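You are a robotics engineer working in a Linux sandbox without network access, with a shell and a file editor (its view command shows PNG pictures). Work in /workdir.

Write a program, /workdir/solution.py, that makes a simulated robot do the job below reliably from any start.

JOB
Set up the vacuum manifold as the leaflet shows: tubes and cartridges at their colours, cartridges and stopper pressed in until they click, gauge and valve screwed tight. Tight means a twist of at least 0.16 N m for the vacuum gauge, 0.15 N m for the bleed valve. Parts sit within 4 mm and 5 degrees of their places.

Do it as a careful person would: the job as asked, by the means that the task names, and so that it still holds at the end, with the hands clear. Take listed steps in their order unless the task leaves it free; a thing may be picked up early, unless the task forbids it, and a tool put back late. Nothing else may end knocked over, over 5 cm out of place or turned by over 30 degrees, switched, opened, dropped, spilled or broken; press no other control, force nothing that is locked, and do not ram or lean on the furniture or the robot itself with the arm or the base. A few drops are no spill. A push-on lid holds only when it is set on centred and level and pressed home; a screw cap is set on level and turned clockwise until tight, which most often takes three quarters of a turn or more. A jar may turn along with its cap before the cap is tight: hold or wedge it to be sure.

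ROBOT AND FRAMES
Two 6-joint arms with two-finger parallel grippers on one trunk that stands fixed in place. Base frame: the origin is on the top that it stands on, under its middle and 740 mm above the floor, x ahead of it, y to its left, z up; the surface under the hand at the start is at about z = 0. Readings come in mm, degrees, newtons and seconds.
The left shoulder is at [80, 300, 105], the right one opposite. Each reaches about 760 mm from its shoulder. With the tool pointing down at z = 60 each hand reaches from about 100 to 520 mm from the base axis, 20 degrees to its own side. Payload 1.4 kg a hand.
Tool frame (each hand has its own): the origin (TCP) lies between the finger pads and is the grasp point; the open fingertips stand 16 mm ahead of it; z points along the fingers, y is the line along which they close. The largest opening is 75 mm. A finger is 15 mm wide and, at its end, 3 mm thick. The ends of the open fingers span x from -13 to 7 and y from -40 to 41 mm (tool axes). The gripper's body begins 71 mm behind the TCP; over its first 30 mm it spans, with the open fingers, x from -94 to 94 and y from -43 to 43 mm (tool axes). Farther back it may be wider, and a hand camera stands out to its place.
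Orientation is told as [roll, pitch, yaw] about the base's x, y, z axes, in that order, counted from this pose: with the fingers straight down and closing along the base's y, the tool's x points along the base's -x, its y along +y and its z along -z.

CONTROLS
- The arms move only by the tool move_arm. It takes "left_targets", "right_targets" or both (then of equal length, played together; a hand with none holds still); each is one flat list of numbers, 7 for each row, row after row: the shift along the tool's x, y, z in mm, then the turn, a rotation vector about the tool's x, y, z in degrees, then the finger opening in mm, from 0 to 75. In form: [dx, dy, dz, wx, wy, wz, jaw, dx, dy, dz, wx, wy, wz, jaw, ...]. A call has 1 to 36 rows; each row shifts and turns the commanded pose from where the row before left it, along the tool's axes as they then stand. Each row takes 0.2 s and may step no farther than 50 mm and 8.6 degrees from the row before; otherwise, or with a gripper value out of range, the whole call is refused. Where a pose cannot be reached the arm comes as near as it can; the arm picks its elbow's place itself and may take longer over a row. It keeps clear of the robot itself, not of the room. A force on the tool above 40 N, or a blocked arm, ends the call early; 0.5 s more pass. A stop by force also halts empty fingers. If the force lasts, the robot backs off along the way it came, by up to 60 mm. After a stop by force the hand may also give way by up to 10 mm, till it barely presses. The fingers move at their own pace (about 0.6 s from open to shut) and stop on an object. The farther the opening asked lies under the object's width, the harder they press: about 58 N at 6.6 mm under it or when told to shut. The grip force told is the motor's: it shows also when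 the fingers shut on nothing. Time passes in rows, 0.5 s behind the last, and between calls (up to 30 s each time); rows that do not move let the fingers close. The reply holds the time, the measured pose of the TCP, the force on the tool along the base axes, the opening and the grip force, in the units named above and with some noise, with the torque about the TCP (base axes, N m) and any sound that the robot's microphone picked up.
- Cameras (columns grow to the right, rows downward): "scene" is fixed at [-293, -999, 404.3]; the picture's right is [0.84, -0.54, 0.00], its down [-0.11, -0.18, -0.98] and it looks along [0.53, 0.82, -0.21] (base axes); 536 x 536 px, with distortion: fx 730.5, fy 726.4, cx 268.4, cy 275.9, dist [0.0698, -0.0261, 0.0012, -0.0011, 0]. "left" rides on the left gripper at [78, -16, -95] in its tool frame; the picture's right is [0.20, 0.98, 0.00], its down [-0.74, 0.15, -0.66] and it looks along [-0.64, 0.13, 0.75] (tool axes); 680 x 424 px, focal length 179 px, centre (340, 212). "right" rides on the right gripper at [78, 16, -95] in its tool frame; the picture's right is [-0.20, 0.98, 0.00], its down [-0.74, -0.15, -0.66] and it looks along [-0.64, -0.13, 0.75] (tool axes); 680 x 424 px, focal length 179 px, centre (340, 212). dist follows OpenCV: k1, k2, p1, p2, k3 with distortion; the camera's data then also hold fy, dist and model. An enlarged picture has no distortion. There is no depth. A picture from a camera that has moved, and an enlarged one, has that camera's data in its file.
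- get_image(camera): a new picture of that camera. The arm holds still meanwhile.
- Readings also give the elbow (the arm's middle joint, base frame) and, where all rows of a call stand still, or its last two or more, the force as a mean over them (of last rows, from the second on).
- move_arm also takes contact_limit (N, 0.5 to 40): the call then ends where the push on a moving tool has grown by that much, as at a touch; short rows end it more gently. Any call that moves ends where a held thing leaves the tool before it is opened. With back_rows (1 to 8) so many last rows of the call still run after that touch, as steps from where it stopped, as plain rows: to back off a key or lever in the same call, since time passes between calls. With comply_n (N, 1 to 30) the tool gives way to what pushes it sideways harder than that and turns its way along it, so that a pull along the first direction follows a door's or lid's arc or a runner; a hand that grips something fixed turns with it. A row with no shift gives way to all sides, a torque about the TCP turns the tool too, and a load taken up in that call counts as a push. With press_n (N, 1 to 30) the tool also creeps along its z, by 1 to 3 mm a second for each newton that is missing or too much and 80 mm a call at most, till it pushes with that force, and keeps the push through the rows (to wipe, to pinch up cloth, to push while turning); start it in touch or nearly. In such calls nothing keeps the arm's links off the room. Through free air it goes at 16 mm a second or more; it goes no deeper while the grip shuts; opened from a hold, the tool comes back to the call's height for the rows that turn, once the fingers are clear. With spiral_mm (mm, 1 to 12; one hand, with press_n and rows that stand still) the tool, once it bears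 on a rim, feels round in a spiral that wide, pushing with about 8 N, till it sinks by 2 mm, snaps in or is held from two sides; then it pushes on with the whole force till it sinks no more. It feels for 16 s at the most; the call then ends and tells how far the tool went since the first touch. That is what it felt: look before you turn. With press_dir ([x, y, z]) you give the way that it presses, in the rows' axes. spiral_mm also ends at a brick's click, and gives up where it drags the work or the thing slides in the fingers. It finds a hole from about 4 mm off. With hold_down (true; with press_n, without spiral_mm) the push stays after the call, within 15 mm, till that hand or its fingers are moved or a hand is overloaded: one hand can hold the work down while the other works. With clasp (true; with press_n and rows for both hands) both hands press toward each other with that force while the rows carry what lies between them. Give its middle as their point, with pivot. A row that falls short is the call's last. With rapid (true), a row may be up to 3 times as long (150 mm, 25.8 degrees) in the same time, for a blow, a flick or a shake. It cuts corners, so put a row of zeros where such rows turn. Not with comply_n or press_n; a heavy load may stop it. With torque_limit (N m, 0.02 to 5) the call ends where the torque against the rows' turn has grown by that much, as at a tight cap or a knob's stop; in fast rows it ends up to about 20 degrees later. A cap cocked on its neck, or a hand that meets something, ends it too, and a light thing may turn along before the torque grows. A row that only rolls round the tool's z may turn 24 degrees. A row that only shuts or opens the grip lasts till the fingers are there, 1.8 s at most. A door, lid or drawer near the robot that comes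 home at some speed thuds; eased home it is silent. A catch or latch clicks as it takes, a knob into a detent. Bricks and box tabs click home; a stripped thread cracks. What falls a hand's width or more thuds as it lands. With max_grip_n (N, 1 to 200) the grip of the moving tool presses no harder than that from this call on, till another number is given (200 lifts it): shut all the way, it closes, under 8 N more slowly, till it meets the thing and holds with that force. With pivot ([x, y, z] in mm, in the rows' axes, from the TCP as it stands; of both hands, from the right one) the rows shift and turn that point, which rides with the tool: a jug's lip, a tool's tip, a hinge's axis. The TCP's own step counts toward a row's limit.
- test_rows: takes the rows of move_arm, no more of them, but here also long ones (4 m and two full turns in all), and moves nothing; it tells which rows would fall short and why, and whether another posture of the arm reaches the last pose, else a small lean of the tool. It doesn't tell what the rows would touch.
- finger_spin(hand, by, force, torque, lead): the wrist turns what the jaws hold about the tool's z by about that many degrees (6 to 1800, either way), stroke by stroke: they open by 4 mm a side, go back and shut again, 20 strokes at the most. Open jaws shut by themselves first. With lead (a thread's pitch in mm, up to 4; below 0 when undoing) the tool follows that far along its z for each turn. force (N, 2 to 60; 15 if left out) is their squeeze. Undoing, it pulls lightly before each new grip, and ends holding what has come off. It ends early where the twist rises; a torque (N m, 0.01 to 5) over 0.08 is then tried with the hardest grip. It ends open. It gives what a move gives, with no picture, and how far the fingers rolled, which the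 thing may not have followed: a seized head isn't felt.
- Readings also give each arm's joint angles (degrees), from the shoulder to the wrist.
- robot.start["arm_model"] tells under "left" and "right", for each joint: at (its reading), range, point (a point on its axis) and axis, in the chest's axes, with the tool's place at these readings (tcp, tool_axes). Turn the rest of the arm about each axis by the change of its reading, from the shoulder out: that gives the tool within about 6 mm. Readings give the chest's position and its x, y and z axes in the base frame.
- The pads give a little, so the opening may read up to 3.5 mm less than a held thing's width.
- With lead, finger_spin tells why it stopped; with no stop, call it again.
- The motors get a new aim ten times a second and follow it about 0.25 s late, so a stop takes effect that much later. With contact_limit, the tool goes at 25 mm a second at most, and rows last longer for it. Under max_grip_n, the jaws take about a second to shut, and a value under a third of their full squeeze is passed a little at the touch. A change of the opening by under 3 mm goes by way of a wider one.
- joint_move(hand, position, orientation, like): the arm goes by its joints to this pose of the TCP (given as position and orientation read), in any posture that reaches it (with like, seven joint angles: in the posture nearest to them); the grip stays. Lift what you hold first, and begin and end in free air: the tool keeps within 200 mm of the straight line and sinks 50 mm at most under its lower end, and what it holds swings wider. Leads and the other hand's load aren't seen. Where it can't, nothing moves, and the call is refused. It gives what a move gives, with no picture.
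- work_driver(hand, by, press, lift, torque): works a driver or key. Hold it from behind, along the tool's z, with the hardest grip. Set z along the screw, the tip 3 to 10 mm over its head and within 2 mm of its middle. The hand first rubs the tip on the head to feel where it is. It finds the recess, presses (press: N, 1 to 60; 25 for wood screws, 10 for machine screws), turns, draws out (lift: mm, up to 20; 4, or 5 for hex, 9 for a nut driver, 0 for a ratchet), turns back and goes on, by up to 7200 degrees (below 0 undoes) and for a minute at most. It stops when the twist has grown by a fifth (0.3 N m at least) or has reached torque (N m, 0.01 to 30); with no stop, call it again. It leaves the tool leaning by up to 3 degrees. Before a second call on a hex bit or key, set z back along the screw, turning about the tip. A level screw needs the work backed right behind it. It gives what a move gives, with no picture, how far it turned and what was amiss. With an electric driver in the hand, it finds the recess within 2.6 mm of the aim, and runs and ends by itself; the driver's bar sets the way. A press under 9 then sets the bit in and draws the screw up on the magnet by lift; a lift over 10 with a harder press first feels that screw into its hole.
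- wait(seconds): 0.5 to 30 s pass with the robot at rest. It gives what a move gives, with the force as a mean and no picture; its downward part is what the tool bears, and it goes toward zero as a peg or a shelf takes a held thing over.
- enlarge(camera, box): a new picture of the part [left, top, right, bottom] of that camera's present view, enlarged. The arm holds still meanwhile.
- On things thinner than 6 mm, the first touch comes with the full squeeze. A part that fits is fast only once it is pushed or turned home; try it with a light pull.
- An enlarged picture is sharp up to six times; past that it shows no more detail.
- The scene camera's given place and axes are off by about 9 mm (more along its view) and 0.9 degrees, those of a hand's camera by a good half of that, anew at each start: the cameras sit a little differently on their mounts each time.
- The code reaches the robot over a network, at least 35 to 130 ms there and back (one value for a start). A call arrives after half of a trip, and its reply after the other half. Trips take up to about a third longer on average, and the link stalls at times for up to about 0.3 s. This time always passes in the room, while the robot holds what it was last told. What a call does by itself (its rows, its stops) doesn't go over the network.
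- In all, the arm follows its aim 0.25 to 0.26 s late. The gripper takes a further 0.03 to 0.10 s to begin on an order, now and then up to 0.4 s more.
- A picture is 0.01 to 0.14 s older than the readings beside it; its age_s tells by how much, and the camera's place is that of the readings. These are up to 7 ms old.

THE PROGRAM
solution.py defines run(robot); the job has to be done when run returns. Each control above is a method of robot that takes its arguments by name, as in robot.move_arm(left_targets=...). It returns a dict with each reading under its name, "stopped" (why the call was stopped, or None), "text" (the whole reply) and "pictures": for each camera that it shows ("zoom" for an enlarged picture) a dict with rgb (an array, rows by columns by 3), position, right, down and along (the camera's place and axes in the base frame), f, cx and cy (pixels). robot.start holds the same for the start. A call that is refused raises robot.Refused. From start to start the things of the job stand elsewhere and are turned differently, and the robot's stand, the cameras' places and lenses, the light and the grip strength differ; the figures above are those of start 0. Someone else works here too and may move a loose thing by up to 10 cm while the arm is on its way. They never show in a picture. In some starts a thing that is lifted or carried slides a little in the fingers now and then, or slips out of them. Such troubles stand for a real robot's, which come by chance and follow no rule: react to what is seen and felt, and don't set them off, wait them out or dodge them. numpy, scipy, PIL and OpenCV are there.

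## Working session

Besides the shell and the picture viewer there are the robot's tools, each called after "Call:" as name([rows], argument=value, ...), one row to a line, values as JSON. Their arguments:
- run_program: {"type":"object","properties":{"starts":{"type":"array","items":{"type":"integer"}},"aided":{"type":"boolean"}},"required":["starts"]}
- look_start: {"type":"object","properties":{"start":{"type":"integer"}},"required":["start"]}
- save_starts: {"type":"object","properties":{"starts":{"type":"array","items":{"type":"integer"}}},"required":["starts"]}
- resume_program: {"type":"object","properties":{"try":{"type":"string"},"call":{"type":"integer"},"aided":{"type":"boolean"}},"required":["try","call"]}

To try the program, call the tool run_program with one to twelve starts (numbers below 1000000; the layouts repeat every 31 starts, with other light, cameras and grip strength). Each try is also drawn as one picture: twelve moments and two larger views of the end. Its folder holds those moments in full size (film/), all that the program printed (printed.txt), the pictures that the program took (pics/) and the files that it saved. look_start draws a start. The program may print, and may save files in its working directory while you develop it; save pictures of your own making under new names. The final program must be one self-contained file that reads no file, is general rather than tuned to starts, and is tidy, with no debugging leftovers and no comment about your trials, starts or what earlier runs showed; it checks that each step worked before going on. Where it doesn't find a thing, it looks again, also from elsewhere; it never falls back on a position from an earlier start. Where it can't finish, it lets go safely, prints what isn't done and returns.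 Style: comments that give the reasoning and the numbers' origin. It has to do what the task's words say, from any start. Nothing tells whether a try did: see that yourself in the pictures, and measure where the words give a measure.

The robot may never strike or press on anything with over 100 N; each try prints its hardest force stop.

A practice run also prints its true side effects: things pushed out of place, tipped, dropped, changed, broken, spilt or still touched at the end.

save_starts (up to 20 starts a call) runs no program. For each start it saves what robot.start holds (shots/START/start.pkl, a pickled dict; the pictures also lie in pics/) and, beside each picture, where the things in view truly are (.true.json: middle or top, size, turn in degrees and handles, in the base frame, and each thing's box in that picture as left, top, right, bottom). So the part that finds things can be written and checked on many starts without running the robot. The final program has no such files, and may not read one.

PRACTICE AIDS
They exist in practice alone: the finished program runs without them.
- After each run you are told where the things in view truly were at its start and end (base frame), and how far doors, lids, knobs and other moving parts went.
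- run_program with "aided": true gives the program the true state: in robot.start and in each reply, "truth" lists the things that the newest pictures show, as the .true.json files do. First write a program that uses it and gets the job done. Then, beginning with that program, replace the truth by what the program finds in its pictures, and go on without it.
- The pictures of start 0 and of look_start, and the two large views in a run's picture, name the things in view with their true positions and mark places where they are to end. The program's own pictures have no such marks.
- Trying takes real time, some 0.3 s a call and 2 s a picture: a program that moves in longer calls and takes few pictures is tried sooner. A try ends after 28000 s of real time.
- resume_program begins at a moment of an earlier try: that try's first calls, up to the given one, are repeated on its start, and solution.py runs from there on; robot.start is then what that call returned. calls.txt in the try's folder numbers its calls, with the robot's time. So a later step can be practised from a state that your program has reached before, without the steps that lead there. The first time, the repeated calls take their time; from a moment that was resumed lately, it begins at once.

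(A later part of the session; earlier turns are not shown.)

```bash
cd /workdir; sed -n 420,749p src/g_find.py
```

```text
    def seeds(self, shots):
        """Patches like those of the missing parts that no known thing explains: [paint, place, views]."""
        patches = [PARTS[key][0].patch for key in self.missing()]
        known = [put(t.pose, p) for t in self.room.things if t.kind not in LANDMARKS for p in t.model.pieces]
        known += [put(t.pose, corners((x - 13, y - 7, z), (x + 13, y + 7, z + 1))) for t in self.room.things
                  if t.kind in ("lid", "rack") for (x, y, z), _ in t.model.marks]
        fixtures = [put(t.pose, p) for t, _ in self.tops() for p in t.model.pieces]
        seeds = []
        for shot in shots:
            explained, grey = shot.robot | silhouette(shot, known, 3), silhouette(shot, fixtures, 2)
            ground = cv2.blur((shot.mask("table") | grey).astype("f"), (int(shot.f / 6),) * 2)
            for paint in {patch[0] for patch in patches}:
                for uv, area in zip(*shot.blobs(paint, 8, grey if paint in ("black", "white") else None)):
                    place = self.landing(shot, uv, 10)
                    local = put(inv(shot.cam), place)
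                    size = area * (local[2] / shot.f) ** 2 * local[2] / norm(local)
                    if (any(p == paint and 0.3 < size / usual < 2 for p, _, usual in patches)
                            and not shot.sample(explained, uv) and shot.sample(ground, uv) > 0.35
                            and norm(local) < 2.2 * shot.cam[2, 3] and self.room.open_at(place)):
                        same = [s for s in seeds if s[0] == paint and norm(s[1] - place) < 17]
                        if same:
                            same[0][1] += (place - same[0][1]) / (same[0][2] + 1)
                            same[0][2] += 1
                        else:
                            seeds.append([paint, place, 1])
            shot.cache.clear()
        return sorted(seeds, key=lambda s: -s[2])

    def identify(self, shot, key, place=None):
        """Seeks a part in a picture: standing in a hole, or lying near the place. Returns it or None."""
        model, found = PARTS[key][0], []
        for fixture, pose, depth in self.holes(key[0]) + [s for s in self.sockets(*key) if s[0].done]:
            if self.room.vacant(pose) and shot.sees(put(pose, [(0, 0, model.length * 0.7)]), 10)[0] and (
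                    paint_score(model, shot, pose) > 0.3 if model.paints else True):
                found.append((fit_part(model, shot, [pose], 4, seated=True), fixture, depth))
        if place is not None:
            paint, z, _ = model.patch
            uv, area = shot.blobs(paint, 0.15 * (shot.f / 30) ** 2 / 9)
            gaps = norm(shot.on_plane(uv, place[2]) - place, axis=1)
            for k in [k for k in np.argsort(-area) if gaps[k] < 30][:2]:
                guesses = []
                for rest in model.rests:
                    spot = put(rest, (0, 0, z))
                    yaws = np.arange(0, 360, 12 if abs(rest[2, 2]) < 0.9 else 360)
                    guesses += list(slide(self.landing(shot, uv[k], spot[2])) @ turn(Z, yaws) @ slide(-spot) @ rest)
                guesses = np.array(guesses)
                if model.paints:
                    guesses = guesses[np.argsort(-paint_score(model, shot, guesses))[:14]]
                found.append((fit_part(model, shot, guesses, 9, loose=2), None, 0.0))
        for fit, fixture, depth in sorted(found, key=lambda f: -f[0].good - 0.5 * f[0].paint)[:2]:
            self.show(f"{key}", model, shot, fit)  #dbg
            thing = Thing(key[0], model, fit.pose, key[1])
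            thing.seat, thing.depth = fixture, depth
            if (convincing(fit, fixture is not None and key[1] is not None) and thing.middle[2] > self.support(thing.middle)
                    and all(norm(t.middle - thing.middle) > 10 for t in self.room.things)):
                return thing
        return None

    def nearest_arm(self, place):
        return min([a for a in self.arms if a.held is None] or self.arms, key=lambda a: norm(place - arm_base(a.side)))

    def inspect(self, place, keys, spread, fixture=None, views=1):
        """Looks closely at a place for the missing parts among keys: in a fixture's holes, or else lying there."""
        arm, before, lying = self.nearest_arm(place), [], fixture is None
        points = place + corners((-spread, -spread, 0), (spread, spread, 15))
        for _ in range(views):
            if not set(keys) & set(self.missing()):
                return
            # The bands of standing parts show from the front, not from above.
            ray, along = place - (arm.tool @ arm.eye)[:3, 3], -Z if lying else unit(X - Z)
            if before or self.in_view(arm, points) < 1 or norm(ray) > 340 or angle_between(ray, along) > 30:
                try:
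                    self.look_at(arm, points, 220, before, along)
                except Trouble:
                    return
            if not lying:  # measured from the same posture, its holes are where they show
                self.check_large(arm, fixture, 12)
            shot = self.screen(arm.zoom(points, 5))
            shot.pale = 0.55 if not lying and fixture.seat else 1.0
            before.append(shot.cam[:3, 3])
            for key in keys:
                thing = self.identify(shot, key, place if lying else None) if key in self.missing() else None
                if thing is not None:
                    self.room.things.append(thing)
                    if lying:
                        return

    def follow_seeds(self, shots, views):
        """Looks closely at each patch that could be a missing part."""
        for paint, place, count in self.seeds(shots):
            keys = [key for key in self.missing() if PARTS[key][0].patch[0] == paint]
            taken = bulk_distance(place[None], np.zeros(1), [b for t in self.room.things if t.kind not in LANDMARKS
                                                             for b in t.bulk()])[0] < 4
            if keys and not taken and min(norm(place - arm_base(a.side)) for a in self.arms) < 740:
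                say("seed", paint, place.round(), count)  #dbg
                self.inspect(place, keys[::-1], 60, None, views)

    def find_parts(self, shots, views):
        """Looks into the fixtures' holes, then at each patch that could be a missing part."""
        for kinds, height in ((("tube",), 80), (("cartridge",), 55), (("gauge", "valve"), 30)):
            holes = [hole for kind in kinds for hole in self.holes(kind)]
            if holes:
                self.inspect(np.mean([pose[:3, 3] for _, pose, _ in holes], 0) + height * Z,
                             [key for key in PARTS if key[0] in kinds], 100, holes[0][0], views + (kinds[0] == "tube"))
        self.room.chart(self.overview)
        self.follow_seeds(shots, views)

    def find_all(self):
        """Surveys the table until everything is found, each time from more sides."""
        for views in (1, 2, 3):
            tiles = self.sweep() if self.overview else self.survey()
            if self.room.one("tank") is None and self.calibration.sightings:
                self.acquaint(self.room.things)
                self.recalibrate(self.overview)
                self.room.chart(self.overview)
                self.find_tank()
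                self.acquaint(self.room.of_kind("tank"), 560)
                self.recalibrate(self.overview + tiles)
            self.find_parts(tiles, views)
            self.recalibrate(self.overview)
            self.room.chart(self.overview)
            if not self.missing() and all(self.room.one(kind) for kind in LANDMARKS):
                return
            print("missing", self.missing(), [k for k in LANDMARKS if not self.room.one(k)])  #dbg

    # Things that have been moved or dropped

    def look_again(self, thing):
        """Looks at a thing's place from up to two other sides. Returns whether it is there."""
        arm = self.nearest_arm(thing.middle)
        before, large = [(arm.tool @ arm.eye)[:3, 3]], thing.kind in LANDMARKS
        points = put(thing.pose, np.vstack(thing.model.pieces)[::3])
        for _ in range(2):
            try:
                self.look_at(arm, points, 260 if large else 190, before, -Z if thing.seat is None else unit(X - 1.5 * Z))
            except Trouble:
                break
            before.append((arm.tool @ arm.eye)[:3, 3])
            if self.check(arm, thing, 12):
                thing.fresh = True
                return True
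        return False

    def look_around(self, place, before):
        """A picture of all within 140 mm of a place, from a new side."""
        arm, points = self.nearest_arm(place), place + corners((-140, -140, 0), (140, 140, 1))
        self.look_at(arm, place + (points - place) * 0.7, 300, before)
        shot = arm.zoom(points, 0)
        shot.robot = arm.robot_mask(shot)
        before.append(shot.cam[:3, 3])
        return arm, shot

    def search_large(self, thing):
        """Finds a large thing again by its marks."""
        before, tank = [], self.room.one("tank")
        for _ in range(3):
            arm, shot = self.look_around(thing.middle * (1, 1, 0), before)
            for seat, z in ((None, 0.0), (tank, IN_TANK[thing.kind])):
                for guess in poses_from_marks(thing.model, shot, z):
                    fit = fit_landmark(thing.model, shot, guess, 10)
                    if fit.good > 0.6 and (seat is None or norm(fit.pose[:2, 3] - tank.pose[:2, 3]) < 40):
                        self.relocate(thing, levelled(fit.pose, z))
                        thing.landmark, thing.seat, thing.depth = None, seat, seat and TANK_TOP - z or 0.0
                        if self.check_large(arm, thing) or self.look_again(thing):
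                            return self.room.chart(self.overview + [shot])

    def refind(self, thing, dropped):
        """Finds a thing again: at its place, around it, then anywhere."""
        seat = thing.seat
        if seat is not None and seat.kind != "tank" and not self.look_again(seat):
            self.search_large(seat)
        if not dropped and self.look_again(thing):
            return self.acquaint([thing], 560)
        if thing.kind == "tank":
            self.room.things.remove(thing)
            self.overview = []
            self.find_all()
            self.room.things += [thing] * (self.room.one("tank") is None)
            return None
        if thing.kind in LANDMARKS:
            self.search_large(thing)
            thing.done &= thing.seat is not None
            return self.follow_rack()
        self.room.things.remove(thing)
        place, key, before = thing.middle * (1, 1, 0), (thing.kind, thing.colour), []
        place[2] = self.support(place) + 10
        for fixture, pose, _ in self.holes(thing.kind) + self.sockets(*key):
            if norm(pose[:2, 3] - thing.pose[:2, 3]) < 12:  # it may have slid into the hole under it
                self.inspect(put(pose, (0, 0, thing.model.length - 20)), [key], 40, fixture, 2)
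        for views in (1, 2):
            self.inspect(place, [key], 60, None, views)
            if key in self.missing():
                with contextlib.suppress(Trouble):
                    self.follow_seeds([self.look_around(place, before)[1]], views)
        if key in self.missing():
            self.find_all()

    # Things that are being worked with

    def check_large(self, arm, thing, slack=6.0):
        """Measures a large thing anew from where the hand is. Returns its fit, or None if it does not show there."""
        seen = self.sight(arm, thing, slack)
        if not seen:
            return None
        shot, fit = seen
        if thing.landmark is not None and norm(put(fit.pose, fit.points) - put(thing.pose, fit.points), axis=1).mean() < 5:
            self.calibration.add(shot, thing.landmark, fit)
            residual = self.recalibrate()[-1]
            say("   residual", residual.round(1))  #dbg
            if residual < 6.5:
                return fit
            self.calibration.sightings.pop()
        if fit.count > 0.25 * sum(map(len, thing.model.points)):  # it has been moved
            height = thing.pose[2, 3] if thing.landmark is None else self.calibration.heights[thing.landmark]
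            say("   anew", thing.name, fit.pose[:3, 3] - thing.pose[:3, 3])  #dbg
            self.relocate(thing, levelled(fit.pose, height))
            self.register(thing, height)
            self.calibration.add(shot, thing.landmark, fit)
            self.follow_rack()
        self.recalibrate()
        return fit

    def follow_rack(self):
        """The rack in the tank shows better than the tank does: if it has been moved by more than its play, so has that."""
        tank, rack = self.room.one("tank"), self.room.one("rack")
        if rack is not None and rack.done and norm(rack.pose[:2, 3] - tank.pose[:2, 3]) > 12:
            tank.pose = levelled(rack.pose, 0)
            self.register(tank, 0.0)

    def check(self, arm, thing, slack=6.0):
        """Measures a resting thing anew from where the hand is. Returns whether it is still there."""
        if thing.kind in LANDMARKS:
            return bool(self.check_large(arm, thing, slack))
        seated = thing.seat is not None and bool(self.check_large(arm, thing.seat, slack))
        shot = self.screen(arm.zoom(bounds(thing.model, thing.pose), slack + 6), thing)
        guesses, banded = [thing.pose], seated and thing.colour is not None
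        shot.pale = 0.55 if thing.seat is not None and thing.colour else 1.0
        if thing.seat is None and abs(thing.pose[2, 2]) < 0.8:
            axes = rest_axes(thing.model, thing.pose)
            guesses += [axes @ turn(Z, a) @ inv(axes) @ thing.pose for a in (-7, 7)]
        elif thing.kind == "stopcock":
            guesses += [thing.pose @ turn(Z, a) for a in (-9, 9)]
        fit = fit_part(thing.model, shot, guesses, slack, 2.0, seated)
        if thing.kind == "stopcock":
            poses = fit.pose @ turn(Z, vec(0, 180))
            evidence = [lever_evidence(thing.model, shot, pose) for pose in poses]
            say("   lever", np.round(evidence, 1), "yaw", round(heading(fit.pose[:3, 0]), 1))  #dbg
            fit.pose = poses[int(evidence[1] > evidence[0] + 1)]
            fit.paint = max(fit.paint, float(paint_score(thing.model, shot, fit.pose)))
        self.show(thing.name, thing.model, shot, fit)  #dbg
        there = convincing(fit, banded, expected=True)
        if there:
            say("   moved by", fit.pose[:3, 3] - thing.pose[:3, 3], "tilt", angle_between(fit.pose[:3, 2], thing.pose[:3, 2]).round(1))  #dbg
            thing.pose = fit.pose
        return there

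    def check_grip(self, arm, shot=None):
        """Measures how the held thing sits in the fingers. Returns whether it shows there.

        Fits that agree are averaged; one that tells of a slip has to be clearly the better one.
        """
        thing, tool, point = arm.held, arm.tool, arm.choice.point
        if isinstance(arm.choice, Grab):  # it may sit anyhow, and is only laid down again
            return False
        shot = shot or self.screen(arm.zoom(bounds(thing.model, tool @ arm.grip), 8), thing)
        # The pads fix it along y; it can slide along them and swing between them.
        axes, before, fits = tool @ slide(point), tool @ arm.grips[0], []
        large = thing.kind in LANDMARKS
        spread = sigmas(1.2, 0.5, 1.2, 1, 3, 4) if large else sigmas(1.2, 0.5, 1.2, 1, 0.9, 1.5)

        def change(fit):
            box = bounds(thing.model, EYE)
            return norm(put(fit.pose, box) - put(tool @ arm.grip, box), axis=1).max() * bool(arm.grips[1:])

        def worth(fit):
            """A swing shows at the tip, and hardly anywhere else."""
            return (fit.good + 0.35 * fit.tip * (not large) - min(0.02 * change(fit), 0.12)
                    - np.dot((0.004, 0.012), np.minimum(distance(fit.pose, before), (10, 6))))

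        for swings, slips, count in (((0, -1.7, 1.7, -3.5, 3.5, -5.5, 5.5), (0,), 7),
                                     ((0, -3, 3, -7, 7, -11, 11, -16, 16, -21, 21, -27, 27, -34, 34), (0, 3, -3, -7, -12), 6)):
            guesses = [axes @ turn(Y, a) @ inv(axes) @ before @ slide(0, 0, d) for a in swings for d in slips]
            tries = sorted((shifted(thing.model, shot, g, 8) + (g,) for g in guesses), key=lambda t: -t[0])
            fits += [refine(thing.model, [shot], start, guess, spread, axes, (6, 4, 3, 2, 2))
                     for _, start, guess in [(0, tool @ arm.grip, tool @ arm.grip)] + tries[:count]]
            best = max(fits, key=worth)
            if best.good > 0.7 and (large or best.tip > 0.4):
                break
        self.show("held " + thing.name, thing.model, shot, best)  #dbg
        if best.count < 25 or best.good < 0.5:
            return False
        delta = log6(slide(-point) @ inv(tool) @ best.pose @ inv(arm.grip) @ slide(point))  #dbg
        say("   grip changed", delta[:3], np.degrees(delta[3:]), "t", round(best.tip, 2), "tip", best.pose[:3, 3] - put(tool, arm.grip[:3, 3]), "SLIP" * int(change(best) > 3))  #dbg
        seen = inv(tool) @ best.pose
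        arm.grips = [seen, seen] if change(best) > 3 else arm.grips + [seen]
        arm.grip = seen @ exp6(log6(inv(seen) @ np.array(arm.grips[1:])).mean(0))
        thing.pose = tool @ arm.grip
        return True

    def take_aim(self, arm, seat, pose):
        """Measures the held part and its hole in one close picture. Returns the pose as it shows there."""
        thing = arm.held
        under = [t for t in self.room.of_kind("stopcock")
                 if thing.kind == "cartridge" and t.seat is seat and norm(t.pose[:2, 3] - pose[:2, 3]) < 6]
        points = np.vstack([bounds(thing.model, thing.pose), put(pose, corners((-25, -25, -25 * len(under)), (25, 25, 0)))])
        shot = self.screen(arm.zoom(points, 6), thing, seat, *under)
        self.check_grip(arm, shot)
        shot.screens += [hull(put(inv(shot.cam) @ thing.pose, piece)) for piece in thing.model.pieces]
        fit = refine(seat.model, [shot], seat.pose, seat.pose, sigmas(1, 1, 0.7, 0.25, 0.25, 0.4), reaches=(6, 4, 3, 2, 2))
        if fit.good < 0.8:  # it is farther off than that fit reaches
            start = shifted(seat.model, shot, seat.pose, 7 * shot.f / norm(pose[:3, 3] - shot.cam[:3, 3]))[1]
            other = refine(seat.model, [shot], start, seat.pose, sigmas(2.5, 2.5, 1.5, 0.5, 0.5, 1))
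            fit = other if other.good > fit.good + 0.04 else fit
        self.show("aim " + seat.name, seat.model, shot, fit)  #dbg
        if fit.count > 40 and fit.good < 0.45:
            raise Lost(seat, "does not show under the " + thing.name)
        seen = fit.pose @ inv(seat.pose) @ pose if fit.good > 0.6 else pose
        say("   aim changed", seen[:3, 3] - pose[:3, 3])  #dbg
        shot.screens += [planes @ inv(seat.pose) @ shot.cam for planes in seat.model.solids]
        for stopcock in under:  # it stands a little loosely in its port
            guess = frame(stopcock.pose[:3, :3], seen[:3, 3] - SOCKET * Z)
            start = shifted(stopcock.model, shot, guess, 4, 1)[1]
            fit = refine(stopcock.model, [shot], start, guess, sigmas(0.6, 0.6, 0.4, 0.4, 0.4, 3), reaches=(4, 3, 2, 2))
            self.show("aim stopcock", stopcock.model, shot, fit)  #dbg
            say("   socket changed", put(fit.pose, SOCKET * Z) - seen[:3, 3])  #dbg
            if fit.count > 40 and fit.good < 0.4:
                raise Lost(stopcock, "does not show under the " + thing.name)
            if fit.count > 20 and fit.good > 0.55:
                seen = frame(seen[:3, :3], put(fit.pose, SOCKET * Z))
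        return seen
```

Call:
run_program(starts=[4,6,7,10,11,15,16,18,14], aided=true)

```text
start 4: the program ran to its end; ended at 655 s after 510 calls; force stops 0; side effects: none; picture: runs/028_start4/film.png
truly, at the start (base frame, mm): collection rack middle [241.0, 400.0, 53.0], turned -129.0 degrees; manifold lid middle [431.0, 387.0, 22.0], turned -79.0 degrees; red collection tube middle [446.0, -170.0, 54.0], turned -90.0 degrees; yellow collection tube middle [446.0, -258.0, 54.0], turned -90.0 degrees; stopcock middle [157.0, -265.0, 6.0], turned -121.0 degrees; green collection tube middle [446.0, -82.0, 54.0], turned -90.0 degrees; stopcock middle [537.0, -165.0, 6.0], turned -15.0 degrees; blue collection tube middle [446.0, -214.0, 54.0], turned -90.0 degrees; stopcock middle [125.0, -167.0, 6.0], turned 127.0 degrees; purple collection tube middle [446.0, -126.0, 54.0], turned -90.0 degrees; stopcock middle [185.0, -7.0, 6.0], turned -148.0 degrees; red cartridge middle [398.0, -214.0, 42.0], turned 90.0 degrees; yellow cartridge middle [398.0, -82.0, 42.0], turned 90.0 degrees; green cartridge middle [412.0, -351.0, 9.0], turned -133.0 degrees; blue cartridge middle [355.0, -150.0, 9.0], turned 5.0 degrees; purple cartridge middle [398.0, -170.0, 42.0], turned 90.0 degrees
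truly, at the end (base frame, mm): collection rack middle [327.0, 109.0, 61.0], turned -89.0 degrees; manifold lid middle [326.0, 109.0, 138.0], turned -89.0 degrees; stopcock middle [175.0, 177.0, 6.0], turned 147.0 degrees; yellow collection tube middle [307.0, 160.0, 61.0], turned -49.0 degrees; stopcock middle [157.0, -265.0, 6.0], turned -121.0 degrees; green collection tube middle [308.0, 126.0, 61.0], turned -49.0 degrees; stopcock middle [537.0, -165.0, 6.0], turned -15.0 degrees; blue collection tube middle [308.0, 92.0, 61.0], turned 30.0 degrees; stopcock middle [125.0, -167.0, 6.0], turned 127.0 degrees; purple collection tube middle [309.0, 59.0, 61.0], turned -49.0 degrees; stopcock middle [185.0, -7.0, 6.0], turned -148.0 degrees; red cartridge middle [398.0, -214.0, 42.0], turned 90.0 degrees; yellow cartridge middle [398.0, -82.0, 42.0], turned 90.0 degrees; green cartridge middle [412.0, -351.0, 9.0], turned -133.0 degrees; blue cartridge middle [355.0, -150.0, 9.0], turned 5.0 degrees; purple cartridge middle [398.0, -170.0, 42.0], turned 90.0 degrees
CHECKPOINT found call 151 cpu 27 
400 the gauge slipped out of the fingers
412 there is no room to turn the gauge
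425 there is no room to turn the gauge
438 there is no room to turn the gauge
451 there is no room to turn the gauge
464 there is no room to turn the gauge
477 there is no room to turn the gauge
490 there is no room to turn the gauge
503 there is no room to turn the gauge
stopped: dev cap: 507 calls, 9 troubles
CHECKPOINT end call 507 cpu 56 {'move_arm': (308, 574, 1848), 'enlarge': (186, 198, 0), 'get_image': (13, 16, 0)}
not done: ['red cartridge', 'purple cartridge', 'valve', 'stopcock', 'stopcock', 'stopcock', 'yellow cartridge', 'stopcock', 'stopper', 'blue cartridge', 'green cartridge', 'stopcock', 'gauge'] rss 291

start 6: the program ran to its end; ended at 610 s after 502 calls; force stops 0; side effects: none; picture: runs/028_start6/film.png
truly, at the start (base frame, mm): collection rack middle [195.0, 449.0, 53.0], turned 70.0 degrees; manifold lid middle [443.0, 391.0, 22.0], turned -89.0 degrees; red collection tube middle [446.0, -170.0, 54.0], turned -90.0 degrees; stopcock middle [295.0, 266.0, 6.0], turned -166.0 degrees; yellow collection tube middle [446.0, -258.0, 54.0], turned -90.0 degrees; stopcock middle [187.0, 267.0, 6.0], turned -97.0 degrees; green collection tube middle [446.0, -82.0, 54.0], turned -90.0 degrees; stopcock middle [566.0, -152.0, 6.0], turned 175.0 degrees; blue collection tube middle [446.0, -214.0, 54.0], turned -90.0 degrees; stopcock middle [348.0, -33.0, 6.0], turned 10.0 degrees; purple collection tube middle [446.0, -126.0, 54.0], turned -90.0 degrees; stopcock middle [165.0, -85.0, 6.0], turned -60.0 degrees; red cartridge middle [398.0, -214.0, 42.0], turned 90.0 degrees; yellow cartridge middle [473.0, 1.0, 9.0], turned -119.0 degrees; green cartridge middle [382.0, -343.0, 9.0], turned 39.0 degrees; blue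 cartridge middle [398.0, -126.0, 42.0], turned 90.0 degrees
truly, at the end (base frame, mm): collection rack middle [327.0, 112.0, 61.0], turned -90.0 degrees; manifold lid middle [326.0, 109.0, 138.0], turned -90.0 degrees; stopcock middle [295.0, 266.0, 6.0], turned -166.0 degrees; stopcock middle [187.0, 267.0, 6.0], turned -97.0 degrees; stopcock middle [566.0, -152.0, 6.0], turned 175.0 degrees; stopcock middle [348.0, -33.0, 6.0], turned 10.0 degrees; stopcock middle [165.0, -85.0, 6.0], turned -60.0 degrees; red cartridge middle [398.0, -214.0, 42.0], turned 90.0 degrees; yellow cartridge middle [473.0, 1.0, 9.0], turned -119.0 degrees; green cartridge middle [382.0, -343.0, 9.0], turned 39.0 degrees; blue cartridge middle [398.0, -126.0, 42.0], turned 90.0 degrees; purple cartridge middle [398.0, -170.0, 42.0], turned 90.0 degrees; port stopper middle [221.0, -351.0, 8.0], turned -175.0 degrees; vacuum gauge middle [351.0, 185.0, 155.0], turned 28.0 degrees; bleed valve middle [341.0, -187.0, 13.0], turned 93.0 degrees; rotor knob middle [232.0, -655.0, 12.0], turned 90.0 degrees
CHECKPOINT found call 142 cpu 27 
392 the gauge slipped out of the fingers
404 there is no room to turn the gauge
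417 there is no room to turn the gauge
430 there is no room to turn the gauge
443 there is no room to turn the gauge
456 there is no room to turn the gauge
469 there is no room to turn the gauge
482 there is no room to turn the gauge
495 there is no room to turn the gauge
stopped: dev cap: 499 calls, 9 troubles
CHECKPOINT end call 499 cpu 60 {'move_arm': (306, 567, 1782), 'enlarge': (180, 174, 0), 'get_image': (13, 15, 0)}
not done: ['red cartridge', 'blue cartridge', 'purple cartridge', 'yellow cartridge', 'stopcock', 'valve', 'stopcock', 'stopcock', 'stopcock', 'stopper', 'stopcock', 'green cartridge', 'gauge'] rss 291

start 7: the program ran to its end; ended at 932 s after 651 calls; force stops 0; side effects: none; picture: runs/028_start7/film.png
truly, at the start (base frame, mm): collection rack middle [148.0, 127.0, 53.0], turned 92.0 degrees; manifold lid middle [414.0, 250.0, 22.0], turned -33.0 degrees; red collection tube middle [477.0, -345.0, 54.0], turned -91.0 degrees; stopcock middle [155.0, -121.0, 6.0], turned 65.0 degrees; yellow collection tube middle [475.0, -433.0, 54.0], turned -91.0 degrees; stopcock middle [156.0, -238.0, 6.0], turned -106.0 degrees; green collection tube middle [478.0, -257.0, 54.0], turned -91.0 degrees; stopcock middle [107.0, -422.0, 6.0], turned 43.0 degrees; stopcock middle [99.0, -509.0, 6.0], turned 81.0 degrees; purple collection tube middle [477.0, -301.0, 54.0], turned -91.0 degrees; stopcock middle [436.0, -157.0, 6.0], turned -115.0 degrees; red cartridge middle [428.0, -388.0, 42.0], turned 89.0 degrees; yellow cartridge middle [363.0, -237.0, 9.0], turned -103.0 degrees; green cartridge middle [380.0, -519.0, 9.0], turned 22.0 degrees; blue cartridge middle [429.0, -300.0, 42.0], turned 89.0 degrees; purple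 cartridge middle [429.0, -344.0, 42.0], turned 89.0 degrees
truly, at the end (base frame, mm): collection rack middle [328.0, -89.0, 61.0], turned -91.0 degrees; manifold lid middle [327.0, -89.0, 138.0], turned -90.0 degrees; stopcock middle [155.0, -121.0, 6.0], turned 65.0 degrees; stopcock middle [156.0, -238.0, 6.0], turned -106.0 degrees; red cartridge middle [428.0, -388.0, 42.0], turned 89.0 degrees; green cartridge middle [380.0, -519.0, 9.0], turned 22.0 degrees; blue cartridge middle [429.0, -300.0, 42.0], turned 89.0 degrees; purple cartridge middle [429.0, -344.0, 42.0], turned 89.0 degrees; vacuum gauge middle [352.0, -13.0, 155.0], turned 67.0 degrees; bleed valve middle [359.0, -471.0, 13.0], turned 91.0 degrees; fittings block middle [277.0, -370.0, 13.0], turned -90.0 degrees; rotor cross middle [327.0, -715.0, 17.0], turned -86.0 degrees
missing [('stopcock', None), ('stopper', None)] []
CHECKPOINT found call 268 cpu 64 
539 the gauge slipped out of the fingers
552 there is no room to turn the gauge
565 there is no room to turn the gauge
578 there is no room to turn the gauge
591 there is no room to turn the gauge
604 there is no room to turn the gauge
617 there is no room to turn the gauge
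630 there is no room to turn the gauge
644 there is no room to turn the gauge
stopped: dev cap: 648 calls, 9 troubles
CHECKPOINT end call 648 cpu 100 {'move_arm': (374, 811, 2842), 'enlarge': (255, 251, 0), 'get_image': (19, 23, 0)}
not done: ['red cartridge', 'blue cartridge', 'purple cartridge', 'stopcock', 'stopcock', 'stopcock', 'valve', 'yellow cartridge', 'green cartridge', 'stopcock', 'stopcock', 'stopper', 'gauge'] rss 296

start 10: the program ran to its end; ended at 1854 s after 1123 calls; force stops 0; side effects: none; picture: runs/028_start10/film.png
truly, at the start (base frame, mm): collection rack middle [222.0, 436.0, 53.0], turned -1.0 degrees; manifold lid middle [431.0, 519.0, 22.0], turned 79.0 degrees; red collection tube middle [458.0, -169.0, 54.0], turned -86.0 degrees; stopcock middle [255.0, -50.0, 6.0], turned 106.0 degrees; yellow collection tube middle [464.0, -257.0, 54.0], turned -86.0 degrees; stopcock middle [461.0, -334.0, 6.0], turned 132.0 degrees; green collection tube middle [452.0, -81.0, 54.0], turned -86.0 degrees; stopcock middle [166.0, -280.0, 6.0], turned 93.0 degrees; blue collection tube middle [461.0, -213.0, 54.0], turned -86.0 degrees; stopcock middle [227.0, 122.0, 6.0], turned 76.0 degrees; purple collection tube middle [455.0, -125.0, 54.0], turned -86.0 degrees; stopcock middle [534.0, -214.0, 6.0], turned 27.0 degrees; red cartridge middle [413.0, -216.0, 42.0], turned 94.0 degrees; yellow cartridge middle [356.0, -85.0, 9.0], turned -176.0 degrees; green cartridge middle [379.0, -314.0, 9.0], turned -139.0 degrees; blue cartridge middle [407.0, -128.0, 42.0], turned 94.0 degrees
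truly, at the end (base frame, mm): collection rack middle [329.0, 108.0, 61.0], turned -90.0 degrees; manifold lid middle [328.0, 110.0, 138.0], turned -90.0 degrees; stopcock middle [309.0, 195.0, 140.0], turned -88.0 degrees; stopcock middle [309.0, 127.0, 140.0], turned -87.0 degrees; stopcock middle [309.0, 161.0, 140.0], turned -90.0 degrees; stopcock middle [309.0, 93.0, 140.0], turned -85.0 degrees; stopcock middle [309.0, 59.0, 140.0], turned -90.0 degrees; red cartridge middle [309.0, 195.0, 194.0], turned 101.0 degrees; yellow cartridge middle [356.0, -85.0, 9.0], turned -176.0 degrees; green cartridge middle [309.0, 127.0, 194.0], turned 87.0 degrees; blue cartridge middle [309.0, 93.0, 194.0], turned 102.0 degrees; purple cartridge middle [309.0, 59.0, 194.0], turned 112.0 degrees; port stopper middle [309.0, 25.0, 136.0], turned 51.0 degrees; vacuum gauge middle [352.0, 186.0, 150.0], turned 167.0 degrees; bleed valve middle [352.0, 34.0, 153.0], turned 79.0 degrees; glass chamber middle [327.0, 110.0, 61.0], turned -90.0 degrees
CHECKPOINT found call 162 cpu 30 
265 the green tube does not show where it was left
813 something holds the right hand back
860 the lid does not show under the stopper
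1097 the right arm was stopped on its way: out of reach
1101 the right arm was stopped on its way: out of reach
1105 the right arm was stopped on its way: out of reach
1109 the right arm was stopped on its way: out of reach
1113 the right arm was stopped on its way: out of reach
1117 the right arm was stopped on its way: out of reach
stopped: dev cap: 1118 calls, 9 troubles
CHECKPOINT end call 1118 cpu 245 {'move_arm': (797, 2139, 5737), 'enlarge': (308, 325, 0), 'get_image': (13, 15, 0)}
while withdrawing: the right arm was stopped on its way: out of reach
not done: ['yellow cartridge'] rss 290

start 11: the program ran to its end; ended at 1250 s after 775 calls; force stops 3, the hardest at 50 N; side effects: none; picture: runs/028_start11/film.png
truly, at the start (base frame, mm): collection rack middle [239.0, 274.0, 53.0], turned 175.0 degrees; manifold lid middle [487.0, 363.0, 22.0], turned -90.0 degrees; red collection tube middle [436.0, -281.0, 54.0], turned -90.0 degrees; stopcock middle [550.0, -281.0, 6.0], turned 144.0 degrees; yellow collection tube middle [436.0, -369.0, 54.0], turned -90.0 degrees; stopcock middle [216.0, 24.0, 6.0], turned -38.0 degrees; green collection tube middle [436.0, -193.0, 54.0], turned -90.0 degrees; stopcock middle [431.0, -52.0, 6.0], turned -85.0 degrees; blue collection tube middle [436.0, -325.0, 54.0], turned -90.0 degrees; stopcock middle [324.0, -465.0, 6.0], turned -110.0 degrees; purple collection tube middle [436.0, -237.0, 54.0], turned -90.0 degrees; stopcock middle [151.0, -215.0, 6.0], turned 80.0 degrees; red cartridge middle [388.0, -325.0, 42.0], turned 90.0 degrees; yellow cartridge middle [371.0, -139.0, 9.0], turned 111.0 degrees; green cartridge middle [411.0, -459.0, 9.0], turned -126.0 degrees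; blue cartridge middle [388.0, -237.0, 42.0], turned 90.0 degrees
truly, at the end (base frame, mm): collection rack middle [308.0, 2.0, 61.0], turned -98.0 degrees; manifold lid middle [307.0, 1.0, 138.0], turned -99.0 degrees; stopcock middle [550.0, -281.0, 6.0], turned 144.0 degrees; stopcock middle [280.0, -47.0, 140.0], turned -99.0 degrees; stopcock middle [431.0, -52.0, 6.0], turned -85.0 degrees; stopcock middle [407.0, -502.0, 6.0], turned -112.0 degrees; stopcock middle [302.0, 88.0, 140.0], turned -99.0 degrees; red cartridge middle [388.0, -325.0, 42.0], turned 90.0 degrees; yellow cartridge middle [371.0, -139.0, 9.0], turned 111.0 degrees; green cartridge middle [411.0, -459.0, 9.0], turned -126.0 degrees; blue cartridge middle [388.0, -237.0, 42.0], turned 90.0 degrees; purple cartridge middle [388.0, -281.0, 42.0], turned 90.0 degrees; port stopper middle [146.0, -274.0, 8.0], turned 84.0 degrees; vacuum gauge middle [343.0, 72.0, 150.0], turned 65.0 degrees; bleed valve middle [319.0, -78.0, 153.0], turned 23.0 degrees; rotor cross middle [327.0, -615.0, 17.0], turned -86.0 degrees
CHECKPOINT found call 151 cpu 30 
294 something holds the right hand back
456 the gauge does not show at its place
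468 the gauge does not show at its place
482 the gauge was missed by the fingers
491 the gauge does not show at its place
597 the gauge slipped out of the fingers
684 the right arm was stopped on its way: stopped in row 5 (right hand): the force on the tool passed its limit at 50 N (the readings are from after the stop); the commanded pose is now the measured one
726 the stopcock does not show at its place
763 the stopcock does not show at its place
stopped: dev cap: 773 calls, 9 troubles
CHECKPOINT end call 773 cpu 108 {'move_arm': (490, 1386, 4161), 'enlarge': (262, 250, 0), 'get_image': (21, 23, 0)}
not done: ['red cartridge', 'blue cartridge', 'purple cartridge', 'stopcock', 'green cartridge', 'yellow cartridge', 'stopcock', 'stopper', 'stopcock'] rss 291

start 15: the program ran to its end; ended at 1038 s after 758 calls; force stops 0; side effects: none; picture: runs/028_start15/film.png
truly, at the start (base frame, mm): collection rack middle [103.0, 644.0, 53.0], turned -42.0 degrees; manifold lid middle [383.0, 911.0, 22.0], turned -16.0 degrees; red collection tube middle [399.0, 282.0, 54.0], turned -90.0 degrees; stopcock middle [177.0, 409.0, 6.0], turned 110.0 degrees; yellow collection tube middle [399.0, 194.0, 54.0], turned -90.0 degrees; stopcock middle [219.0, 97.0, 6.0], turned -17.0 degrees; green collection tube middle [400.0, 370.0, 54.0], turned -90.0 degrees; stopcock middle [563.0, 272.0, 6.0], turned 167.0 degrees; blue collection tube middle [399.0, 238.0, 54.0], turned -90.0 degrees; stopcock middle [1.0, 465.0, 6.0], turned -133.0 degrees; purple collection tube middle [400.0, 326.0, 54.0], turned -90.0 degrees; stopcock middle [138.0, 309.0, 6.0], turned -164.0 degrees; red cartridge middle [313.0, 220.0, 9.0], turned 6.0 degrees;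 yellow cartridge middle [314.0, 375.0, 9.0], turned 152.0 degrees; green cartridge middle [323.0, 112.0, 9.0], turned -73.0 degrees; blue cartridge middle [285.0, 354.0, 9.0], turned -2.0 degrees
truly, at the end (base frame, mm): collection rack middle [278.0, 559.0, 61.0], turned -90.0 degrees; manifold lid middle [278.0, 561.0, 138.0], turned -90.0 degrees; red collection tube middle [259.0, 644.0, 61.0], turned -39.0 degrees; stopcock middle [177.0, 409.0, 6.0], turned 110.0 degrees; yellow collection tube middle [259.0, 609.0, 61.0], turned -40.0 degrees; stopcock middle [219.0, 97.0, 6.0], turned -17.0 degrees; stopcock middle [563.0, 272.0, 6.0], turned 167.0 degrees; blue collection tube middle [258.0, 542.0, 61.0], turned 80.0 degrees; stopcock middle [1.0, 465.0, 6.0], turned -133.0 degrees; stopcock middle [138.0, 309.0, 6.0], turned -164.0 degrees; red cartridge middle [313.0, 220.0, 9.0], turned 6.0 degrees; yellow cartridge middle [314.0, 375.0, 9.0], turned 152.0 degrees; green cartridge middle [323.0, 112.0, 9.0], turned -73.0 degrees; blue cartridge middle [285.0, 354.0, 9.0], turned -2.0 degrees; purple cartridge middle [351.0, 282.0, 42.0], turned 90.0 degrees; port stopper middle [201.0, 158.0, 27.0], turned 161.0 degrees
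missing [('stopcock', None)] []
CHECKPOINT found call 249 cpu 62 
558 the gauge does not go into its hole
661 the gauge slipped out of the fingers
673 there is no room to turn the gauge
686 there is no room to turn the gauge
699 there is no room to turn the gauge
712 there is no room to turn the gauge
725 there is no room to turn the gauge
738 there is no room to turn the gauge
751 there is no room to turn the gauge
stopped: dev cap: 755 calls, 9 troubles
CHECKPOINT end call 755 cpu 95 {'move_arm': (472, 1158, 3348), 'enlarge': (260, 242, 0), 'get_image': (23, 25, 0)}
not done: ['purple cartridge', 'stopcock', 'red cartridge', 'green cartridge', 'stopcock', 'stopcock', 'blue cartridge', 'yellow cartridge', 'stopcock', 'stopper', 'stopcock', 'gauge'] rss 306

start 16: the program ran to its end; ended at 629 s after 541 calls; force stops 0; side effects: none; picture: runs/028_start16/film.png
truly, at the start (base frame, mm): collection rack middle [89.0, 679.0, 53.0], turned 163.0 degrees; manifold lid middle [441.0, 852.0, 22.0], turned 162.0 degrees; red collection tube middle [463.0, 196.0, 54.0], turned -86.0 degrees; stopcock middle [432.0, 498.0, 6.0], turned -119.0 degrees; yellow collection tube middle [468.0, 108.0, 54.0], turned -86.0 degrees; stopcock middle [318.0, 63.0, 6.0], turned -6.0 degrees; green collection tube middle [457.0, 284.0, 54.0], turned -86.0 degrees; stopcock middle [335.0, 33.0, 6.0], turned 105.0 degrees; blue collection tube middle [466.0, 152.0, 54.0], turned -86.0 degrees; stopcock middle [139.0, 127.0, 6.0], turned -170.0 degrees; purple collection tube middle [460.0, 240.0, 54.0], turned -86.0 degrees; stopcock middle [189.0, 353.0, 6.0], turned 139.0 degrees; red cartridge middle [418.0, 149.0, 42.0], turned 94.0 degrees; yellow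 cartridge middle [435.0, 385.0, 9.0], turned -164.0 degrees; green cartridge middle [421.0, 105.0, 42.0], turned 94.0 degrees; blue cartridge middle [378.0, 208.0, 9.0], turned -23.0 degrees
truly, at the end (base frame, mm): collection rack middle [328.0, 509.0, 61.0], turned -90.0 degrees; manifold lid middle [328.0, 510.0, 138.0], turned -90.0 degrees; red collection tube middle [311.0, 594.0, 61.0], turned -19.0 degrees; stopcock middle [432.0, 498.0, 6.0], turned -119.0 degrees; yellow collection tube middle [310.0, 561.0, 61.0], turned -10.0 degrees; stopcock middle [318.0, 63.0, 6.0], turned -6.0 degrees; green collection tube middle [310.0, 527.0, 61.0], turned -131.0 degrees; stopcock middle [335.0, 33.0, 6.0], turned 105.0 degrees; blue collection tube middle [310.0, 492.0, 61.0], turned -32.0 degrees; stopcock middle [139.0, 127.0, 6.0], turned -170.0 degrees; purple collection tube middle [310.0, 458.0, 61.0], turned -130.0 degrees; stopcock middle [189.0, 353.0, 6.0], turned 139.0 degrees; red cartridge middle [418.0, 149.0, 42.0], turned 94.0 degrees; yellow cartridge middle [435.0, 385.0, 9.0], turned -164.0 degrees; green cartridge middle [421.0, 105.0, 42.0], turned 94.0 degrees; blue cartridge middle [378.0, 208.0, 9.0], turned -23.0 degrees
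CHECKPOINT found call 135 cpu 27 
431 the gauge slipped out of the fingers
443 there is no room to turn the gauge
456 there is no room to turn the gauge
469 there is no room to turn the gauge
482 there is no room to turn the gauge
495 there is no room to turn the gauge
508 there is no room to turn the gauge
521 there is no room to turn the gauge
534 there is no room to turn the gauge
stopped: dev cap: 538 calls, 9 troubles
CHECKPOINT end call 538 cpu 56 {'move_arm': (339, 617, 1662), 'enlarge': (186, 179, 0), 'get_image': (13, 18, 0)}
not done: ['red cartridge', 'green cartridge', 'purple cartridge', 'valve', 'stopcock', 'stopcock', 'yellow cartridge', 'stopcock', 'stopper', 'blue cartridge', 'stopcock', 'stopcock', 'gauge'] rss 290

start 18: the program ran to its end; ended at 1499 s after 1079 calls; force stops 0; side effects: none; picture: runs/028_start18/film.png
truly, at the start (base frame, mm): collection rack middle [161.0, 673.0, 53.0], turned 171.0 degrees; manifold lid middle [203.0, 871.0, 22.0], turned -12.0 degrees; red collection tube middle [417.0, 157.0, 54.0], turned -93.0 degrees; stopcock middle [177.0, 544.0, 6.0], turned -148.0 degrees; yellow collection tube middle [412.0, 69.0, 54.0], turned -93.0 degrees; stopcock middle [267.0, 154.0, 6.0], turned 4.0 degrees; green collection tube middle [422.0, 244.0, 54.0], turned -93.0 degrees; stopcock middle [367.0, 321.0, 6.0], turned -81.0 degrees; blue collection tube middle [415.0, 113.0, 54.0], turned -93.0 degrees; stopcock middle [147.0, 390.0, 6.0], turned -16.0 degrees; purple collection tube middle [420.0, 200.0, 54.0], turned -93.0 degrees; stopcock middle [361.0, -18.0, 6.0], turned 133.0 degrees; red cartridge middle [367.0, 115.0, 42.0], turned 87.0 degrees; yellow cartridge middle [304.0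, 298.0, 9.0], turned -17.0 degrees; green cartridge middle [319.0, 57.0, 9.0], turned -149.0 degrees; blue cartridge middle [372.0, 203.0, 42.0], turned 87.0 degrees
truly, at the end (base frame, mm): collection rack middle [279.0, 461.0, 61.0], turned -90.0 degrees; manifold lid middle [278.0, 461.0, 138.0], turned -90.0 degrees; stopcock middle [259.0, 512.0, 140.0], turned -90.0 degrees; stopcock middle [260.0, 444.0, 140.0], turned -89.0 degrees; stopcock middle [259.0, 478.0, 140.0], turned -91.0 degrees; blue collection tube middle [261.0, 444.0, 61.0], turned -10.0 degrees; stopcock middle [260.0, 410.0, 140.0], turned -90.0 degrees; purple collection tube middle [261.0, 410.0, 61.0], turned -50.0 degrees; stopcock middle [259.0, 546.0, 140.0], turned -91.0 degrees; red cartridge middle [259.0, 546.0, 194.0], turned 150.0 degrees; yellow cartridge middle [258.0, 512.0, 195.0], turned 115.0 degrees; green cartridge middle [259.0, 478.0, 194.0], turned 111.0 degrees; blue cartridge middle [260.0, 444.0, 194.0], turned 91.0 degrees; purple cartridge middle [259.0, 410.0, 194.0], turned 120.0 degrees; port stopper middle [259.0, 376.0, 136.0], turned 128.0 degrees; vacuum gauge middle [302.0, 537.0, 150.0], turned 120.0 degrees
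CHECKPOINT found call 134 cpu 26 
467 the stopcock does not show at its place
769 something holds the left hand back
CHECKPOINT end call 1077 cpu 160 {'move_arm': (696, 1774, 4376), 'enlarge': (359, 355, 0), 'get_image': (22, 25, 0)}
not done: [] rss 293

start 14: the program ran to its end; ended at 1652 s after 1099 calls; force stops 0; side effects: none; picture: runs/028_start14/film.png
truly, at the start (base frame, mm): collection rack middle [91.0, 666.0, 53.0], turned -25.0 degrees; manifold lid middle [329.0, 722.0, 22.0], turned -80.0 degrees; red collection tube middle [429.0, 278.0, 54.0], turned -85.0 degrees; stopcock middle [140.0, 531.0, 6.0], turned 140.0 degrees; yellow collection tube middle [437.0, 191.0, 54.0], turned -85.0 degrees; stopcock middle [135.0, 403.0, 6.0], turned 28.0 degrees; green collection tube middle [422.0, 366.0, 54.0], turned -85.0 degrees; stopcock middle [150.0, 223.0, 6.0], turned -102.0 degrees; blue collection tube middle [433.0, 235.0, 54.0], turned -85.0 degrees; stopcock middle [309.0, 279.0, 6.0], turned 40.0 degrees; purple collection tube middle [426.0, 322.0, 54.0], turned -85.0 degrees; red cartridge middle [305.0, 118.0, 9.0], turned -171.0 degrees; yellow cartridge middle [374.0, 362.0, 42.0], turned 95.0 degrees; green cartridge middle [444.0, 92.0, 9.0], turned -51.0 degrees; blue cartridge middle [378.0, 318.0, 42.0], turned 95.0 degrees; purple cartridge middle [381.0, 274.0, 42.0], turned 95.0 degrees
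truly, at the end (base frame, mm): collection rack middle [279.0, 458.0, 61.0], turned -90.0 degrees; manifold lid middle [279.0, 461.0, 138.0], turned -90.0 degrees; red collection tube middle [261.0, 543.0, 61.0], turned 0.0 degrees; stopcock middle [260.0, 545.0, 140.0], turned -90.0 degrees; yellow collection tube middle [260.0, 509.0, 61.0], turned -69.0 degrees; stopcock middle [260.0, 512.0, 140.0], turned -90.0 degrees; green collection tube middle [259.0, 475.0, 61.0], turned -101.0 degrees; stopcock middle [260.0, 444.0, 140.0], turned -93.0 degrees; blue collection tube middle [260.0, 442.0, 61.0], turned -51.0 degrees; stopcock middle [260.0, 478.0, 140.0], turned -89.0 degrees; purple collection tube middle [260.0, 407.0, 61.0], turned -91.0 degrees; stopcock middle [260.0, 410.0, 140.0], turned -90.0 degrees; red cartridge middle [259.0, 546.0, 194.0], turned 92.0 degrees; yellow cartridge middle [260.0, 512.0, 194.0], turned 49.0 degrees; green cartridge middle [259.0, 478.0, 194.0], turned 88.0 degrees; blue cartridge middle [260.0, 444.0, 194.0], turned 99.0 degrees
CHECKPOINT found call 163 cpu 33 
556 the stopcock was missed by the fingers
567 the left arm was stopped: out of reach
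651 the left arm was stopped: out of reach
856 the left arm was stopped: out of reach
CHECKPOINT end call 1097 cpu 162 {'move_arm': (755, 1918, 4672), 'enlarge': (329, 355, 0), 'get_image': (13, 16, 0)}
not done: [] rss 290
```

```bash
cd /workdir; python3 dev/say.py 028_start4 375 430 | cut -c1-220 | head -70; cat dev/say.py dev/ev.py | head -60
```

```text
[376] fit 160 lid g0.83 n543 p0.00 [322.6 114.6 114.1]
[376] tie right lid [ 1.3 -0.5 -0.7] 3.2
[376] CHECKPOINT lid
[376] plan gauge 0.6 hops 1 left slant 30.0 w 42 51.0 first 0.4
[379] fit 161 block g0.93 n283 p0.00 [ 272. -167. 0.9]
[379] residual 4.5
[380] fit 162 gauge g0.94 n280 p1.00 [ 295.9 -121. 15. ]
[380] moved by [-0.8 -0.7 0.9] tilt 0.8
[381] steps [-0.4 0.8 0.7] [-0.5 1.7 -1.1] [-0.2 0.4 0.2] [-0.5 -0.4 0.3] [0.1 -0.3 0.7]
[386] closed 40.8 of 42 grip 55.2
[388] fit 163 held gauge g0.91 n273 p0.00 [ 295.8 -118.9 36.2]
[388] grip changed [-0.5 0.1 0.1] [ 0. 0.1 -0. ] t 1.0 tip [ 0.2 -0.3 0.1]
[390] fit 164 held gauge g0.86 n273 p0.00 [344.7 192.7 147.5]
[390] grip changed [-0. 0.3 -0.1] [-0.1 0.1 0.1] t 0.65 tip [0.2 0.3 0.1]
[391] fit 165 lid g0.99 n524 p0.00 [321.4 114.7 115. ]
[391] residual 1.6
[392] steps [-2.4 1.3 -0.9] [-1.1 1.2 1.3]
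[394] fit 166 held gauge g0.90 n273 p0.00 [340.7 195.4 141.6]
[394] grip changed [ 0. -0.1 0. ] [ 0. 0.1 -0.1] t 0.88 tip [-0.1 -0. -0. ]
[394] fit 166 aim lid g0.97 n202 p0.00 [321.4 114.6 114.3]
[394] aim changed [ 0.2 -0.6 -0.6]
[395] steps [1.2 -0.1 -0.4] [0.2 0.2 -0.4] [-0.6 -0.7 0.5] [-0.1 -0.8 2.9] [-0.4 -0.6 2.8]
[399] arc 90 -30
[400] [545s l ] F [ 4.1 -3.3 2.7] T [0.02, -0.03, 0.05] e [21.3 13.2 9.8] [ 4.4 -6.1 -4.5] w 0.0 stopped in row 14 (left hand): the held thing left the tool; the commanded pose is now the measured one
[400] TROUBLE the gauge slipped out of the fingers
[403] fit 167 ('gauge', None) g0.86 n222 p1.00 [343.6 189.7 125.8]
[403] CHECKPOINT c403
[403] plan gauge 0.6 hops 1 left slant 30.0 w 42 51.0 first 0.4
[405] fit 168 lid g0.88 n249 p0.00 [319.9 113.5 114.8]
[405] residual 13.5
[405] anew lid [-1.4 -1.6 0. ]
[406] fit 169 gauge g0.90 n277 p1.00 [341.7 189.4 128.9]
[406] moved by [0.4 1.1 3.2] tilt 0.8
[407] steps [1.5 0.5 -0.1] [0.3 0.6 0.8] [0.8 -0.4 1.] [-0.3 -0.1 -0.7] [0.4 0.1 -1.5]
[412] closed 40.8 of 42 grip 56.2
[412] arc 0 0
[412] TROUBLE there is no room to turn the gauge
[415] fit 170 lid g0.86 n263 p0.00 [320. 113.5 114.9]
[415] residual 1.1
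[416] fit 171 gauge g0.88 n278 p1.00 [341.7 189.5 128.8]
[416] moved by [ 0.1 0.1 -0.2] tilt 0.1
[416] left gauge [ 0. 0.1 -0.1]
[416] CHECKPOINT c416
[416] plan gauge 0.6 hops 1 left slant 30.0 w 42 51.0 first 0.4
[418] fit 172 lid g0.87 n316 p0.00 [320.8 114.6 114.6]
[418] residual 4.2
[419] fit 173 gauge g0.85 n281 p1.00 [341.8 190.9 128.7]
[419] moved by [ 0. 1.1 -0.1] tilt 0.1
[420] steps [1.4 0.9 1.1] [0.3 0.3 0.9] [-0.9 -0.3 -0.3] [0.8 0.2 -1.1] [1.4 -0.6 1.]
[425] closed 40.2 of 42 grip 55.5
[425] arc 0 0
[425] TROUBLE there is no room to turn the gauge
[428] fit 174 lid g0.91 n302 p0.00 [320. 113.2 114.9]
[428] residual 1.5
[429] fit 175 gauge g0.79 n279 p1.00 [341.9 189.8 128.7]
[429] moved by [ 0.1 -0.9 -0. ] tilt 0.4
[429] left gauge [ 0.1 -1.1 0. ]
[429] CHECKPOINT c429
[429] plan gauge 0.6 hops 1 left slant 30.0 w 42 51.0 first 0.4
import sys,re
out=[];last=False
for l in open(f'/workdir/runs/{sys.argv[1]}/say.txt'):
    l=l.rstrip(); n=int(re.match(r'\[(\d+)\]',l).group(1))
    if len(sys.argv)>2 and n<int(sys.argv[2]): continue
    if len(sys.argv)>3 and n>int(sys.argv[3]): break
    if ' step ' in l:
        s=re.sub(r'\s+',' ',l.split('step')[1]).replace('[ ','[').replace(' ]',']')
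        if last: out[-1]+=s
        else: out.append(f'[{n}] steps'+s)
        last=True
    else: out.append(re.sub(r' +',' ',l)[:260]); last=False
print('\n'.join(out))
import sys,re,subprocess
L=subprocess.run(['python3','/workdir/dev/say.py',*sys.argv[1:]],capture_output=True,text=True).stdout.splitlines()
out=[]
for l in L:
    n,_,t=l.partition('] '); t=t.strip()
    if t.startswith(('plan','twist')): out.append('\n'+n[1:]+' '+re.sub(r' (first|hops|w) [\d. ]+',' ',t+' ').replace('slant ','').replace('plan ',''))
    elif t.startswith('TROUBLE'): out.append('!'+t[8:40].replace('the ',''))
    elif t.startswith(('BLOCKED','askew','arc')): out.append(t[:14])
    elif t.startswith('wiggled'): out.append('wig')
    elif t.startswith('left '): out.append('left')
    elif t.startswith('fit') and ' held ' not in t and re.search('stopcock|cartridge|gauge|valve|stopper|tube',t) and 'aim' not in t:
        m=re.search(r'fit (\d+) .*g([\d.]+) n\d+ p([\d.]+) \[(.*)\]',t); out.append(f"#{m[1]} {m[2][1:]}/{m[3][1:]}({','.join(str(round(float(v))) for v in m[4].split())})")
    elif 'heard' in t: out.append('<'+t.split('heard')[1][:30]+'>')
    elif 'SLIP' in t: out.append('SLIP')
print(' '.join(out))
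```

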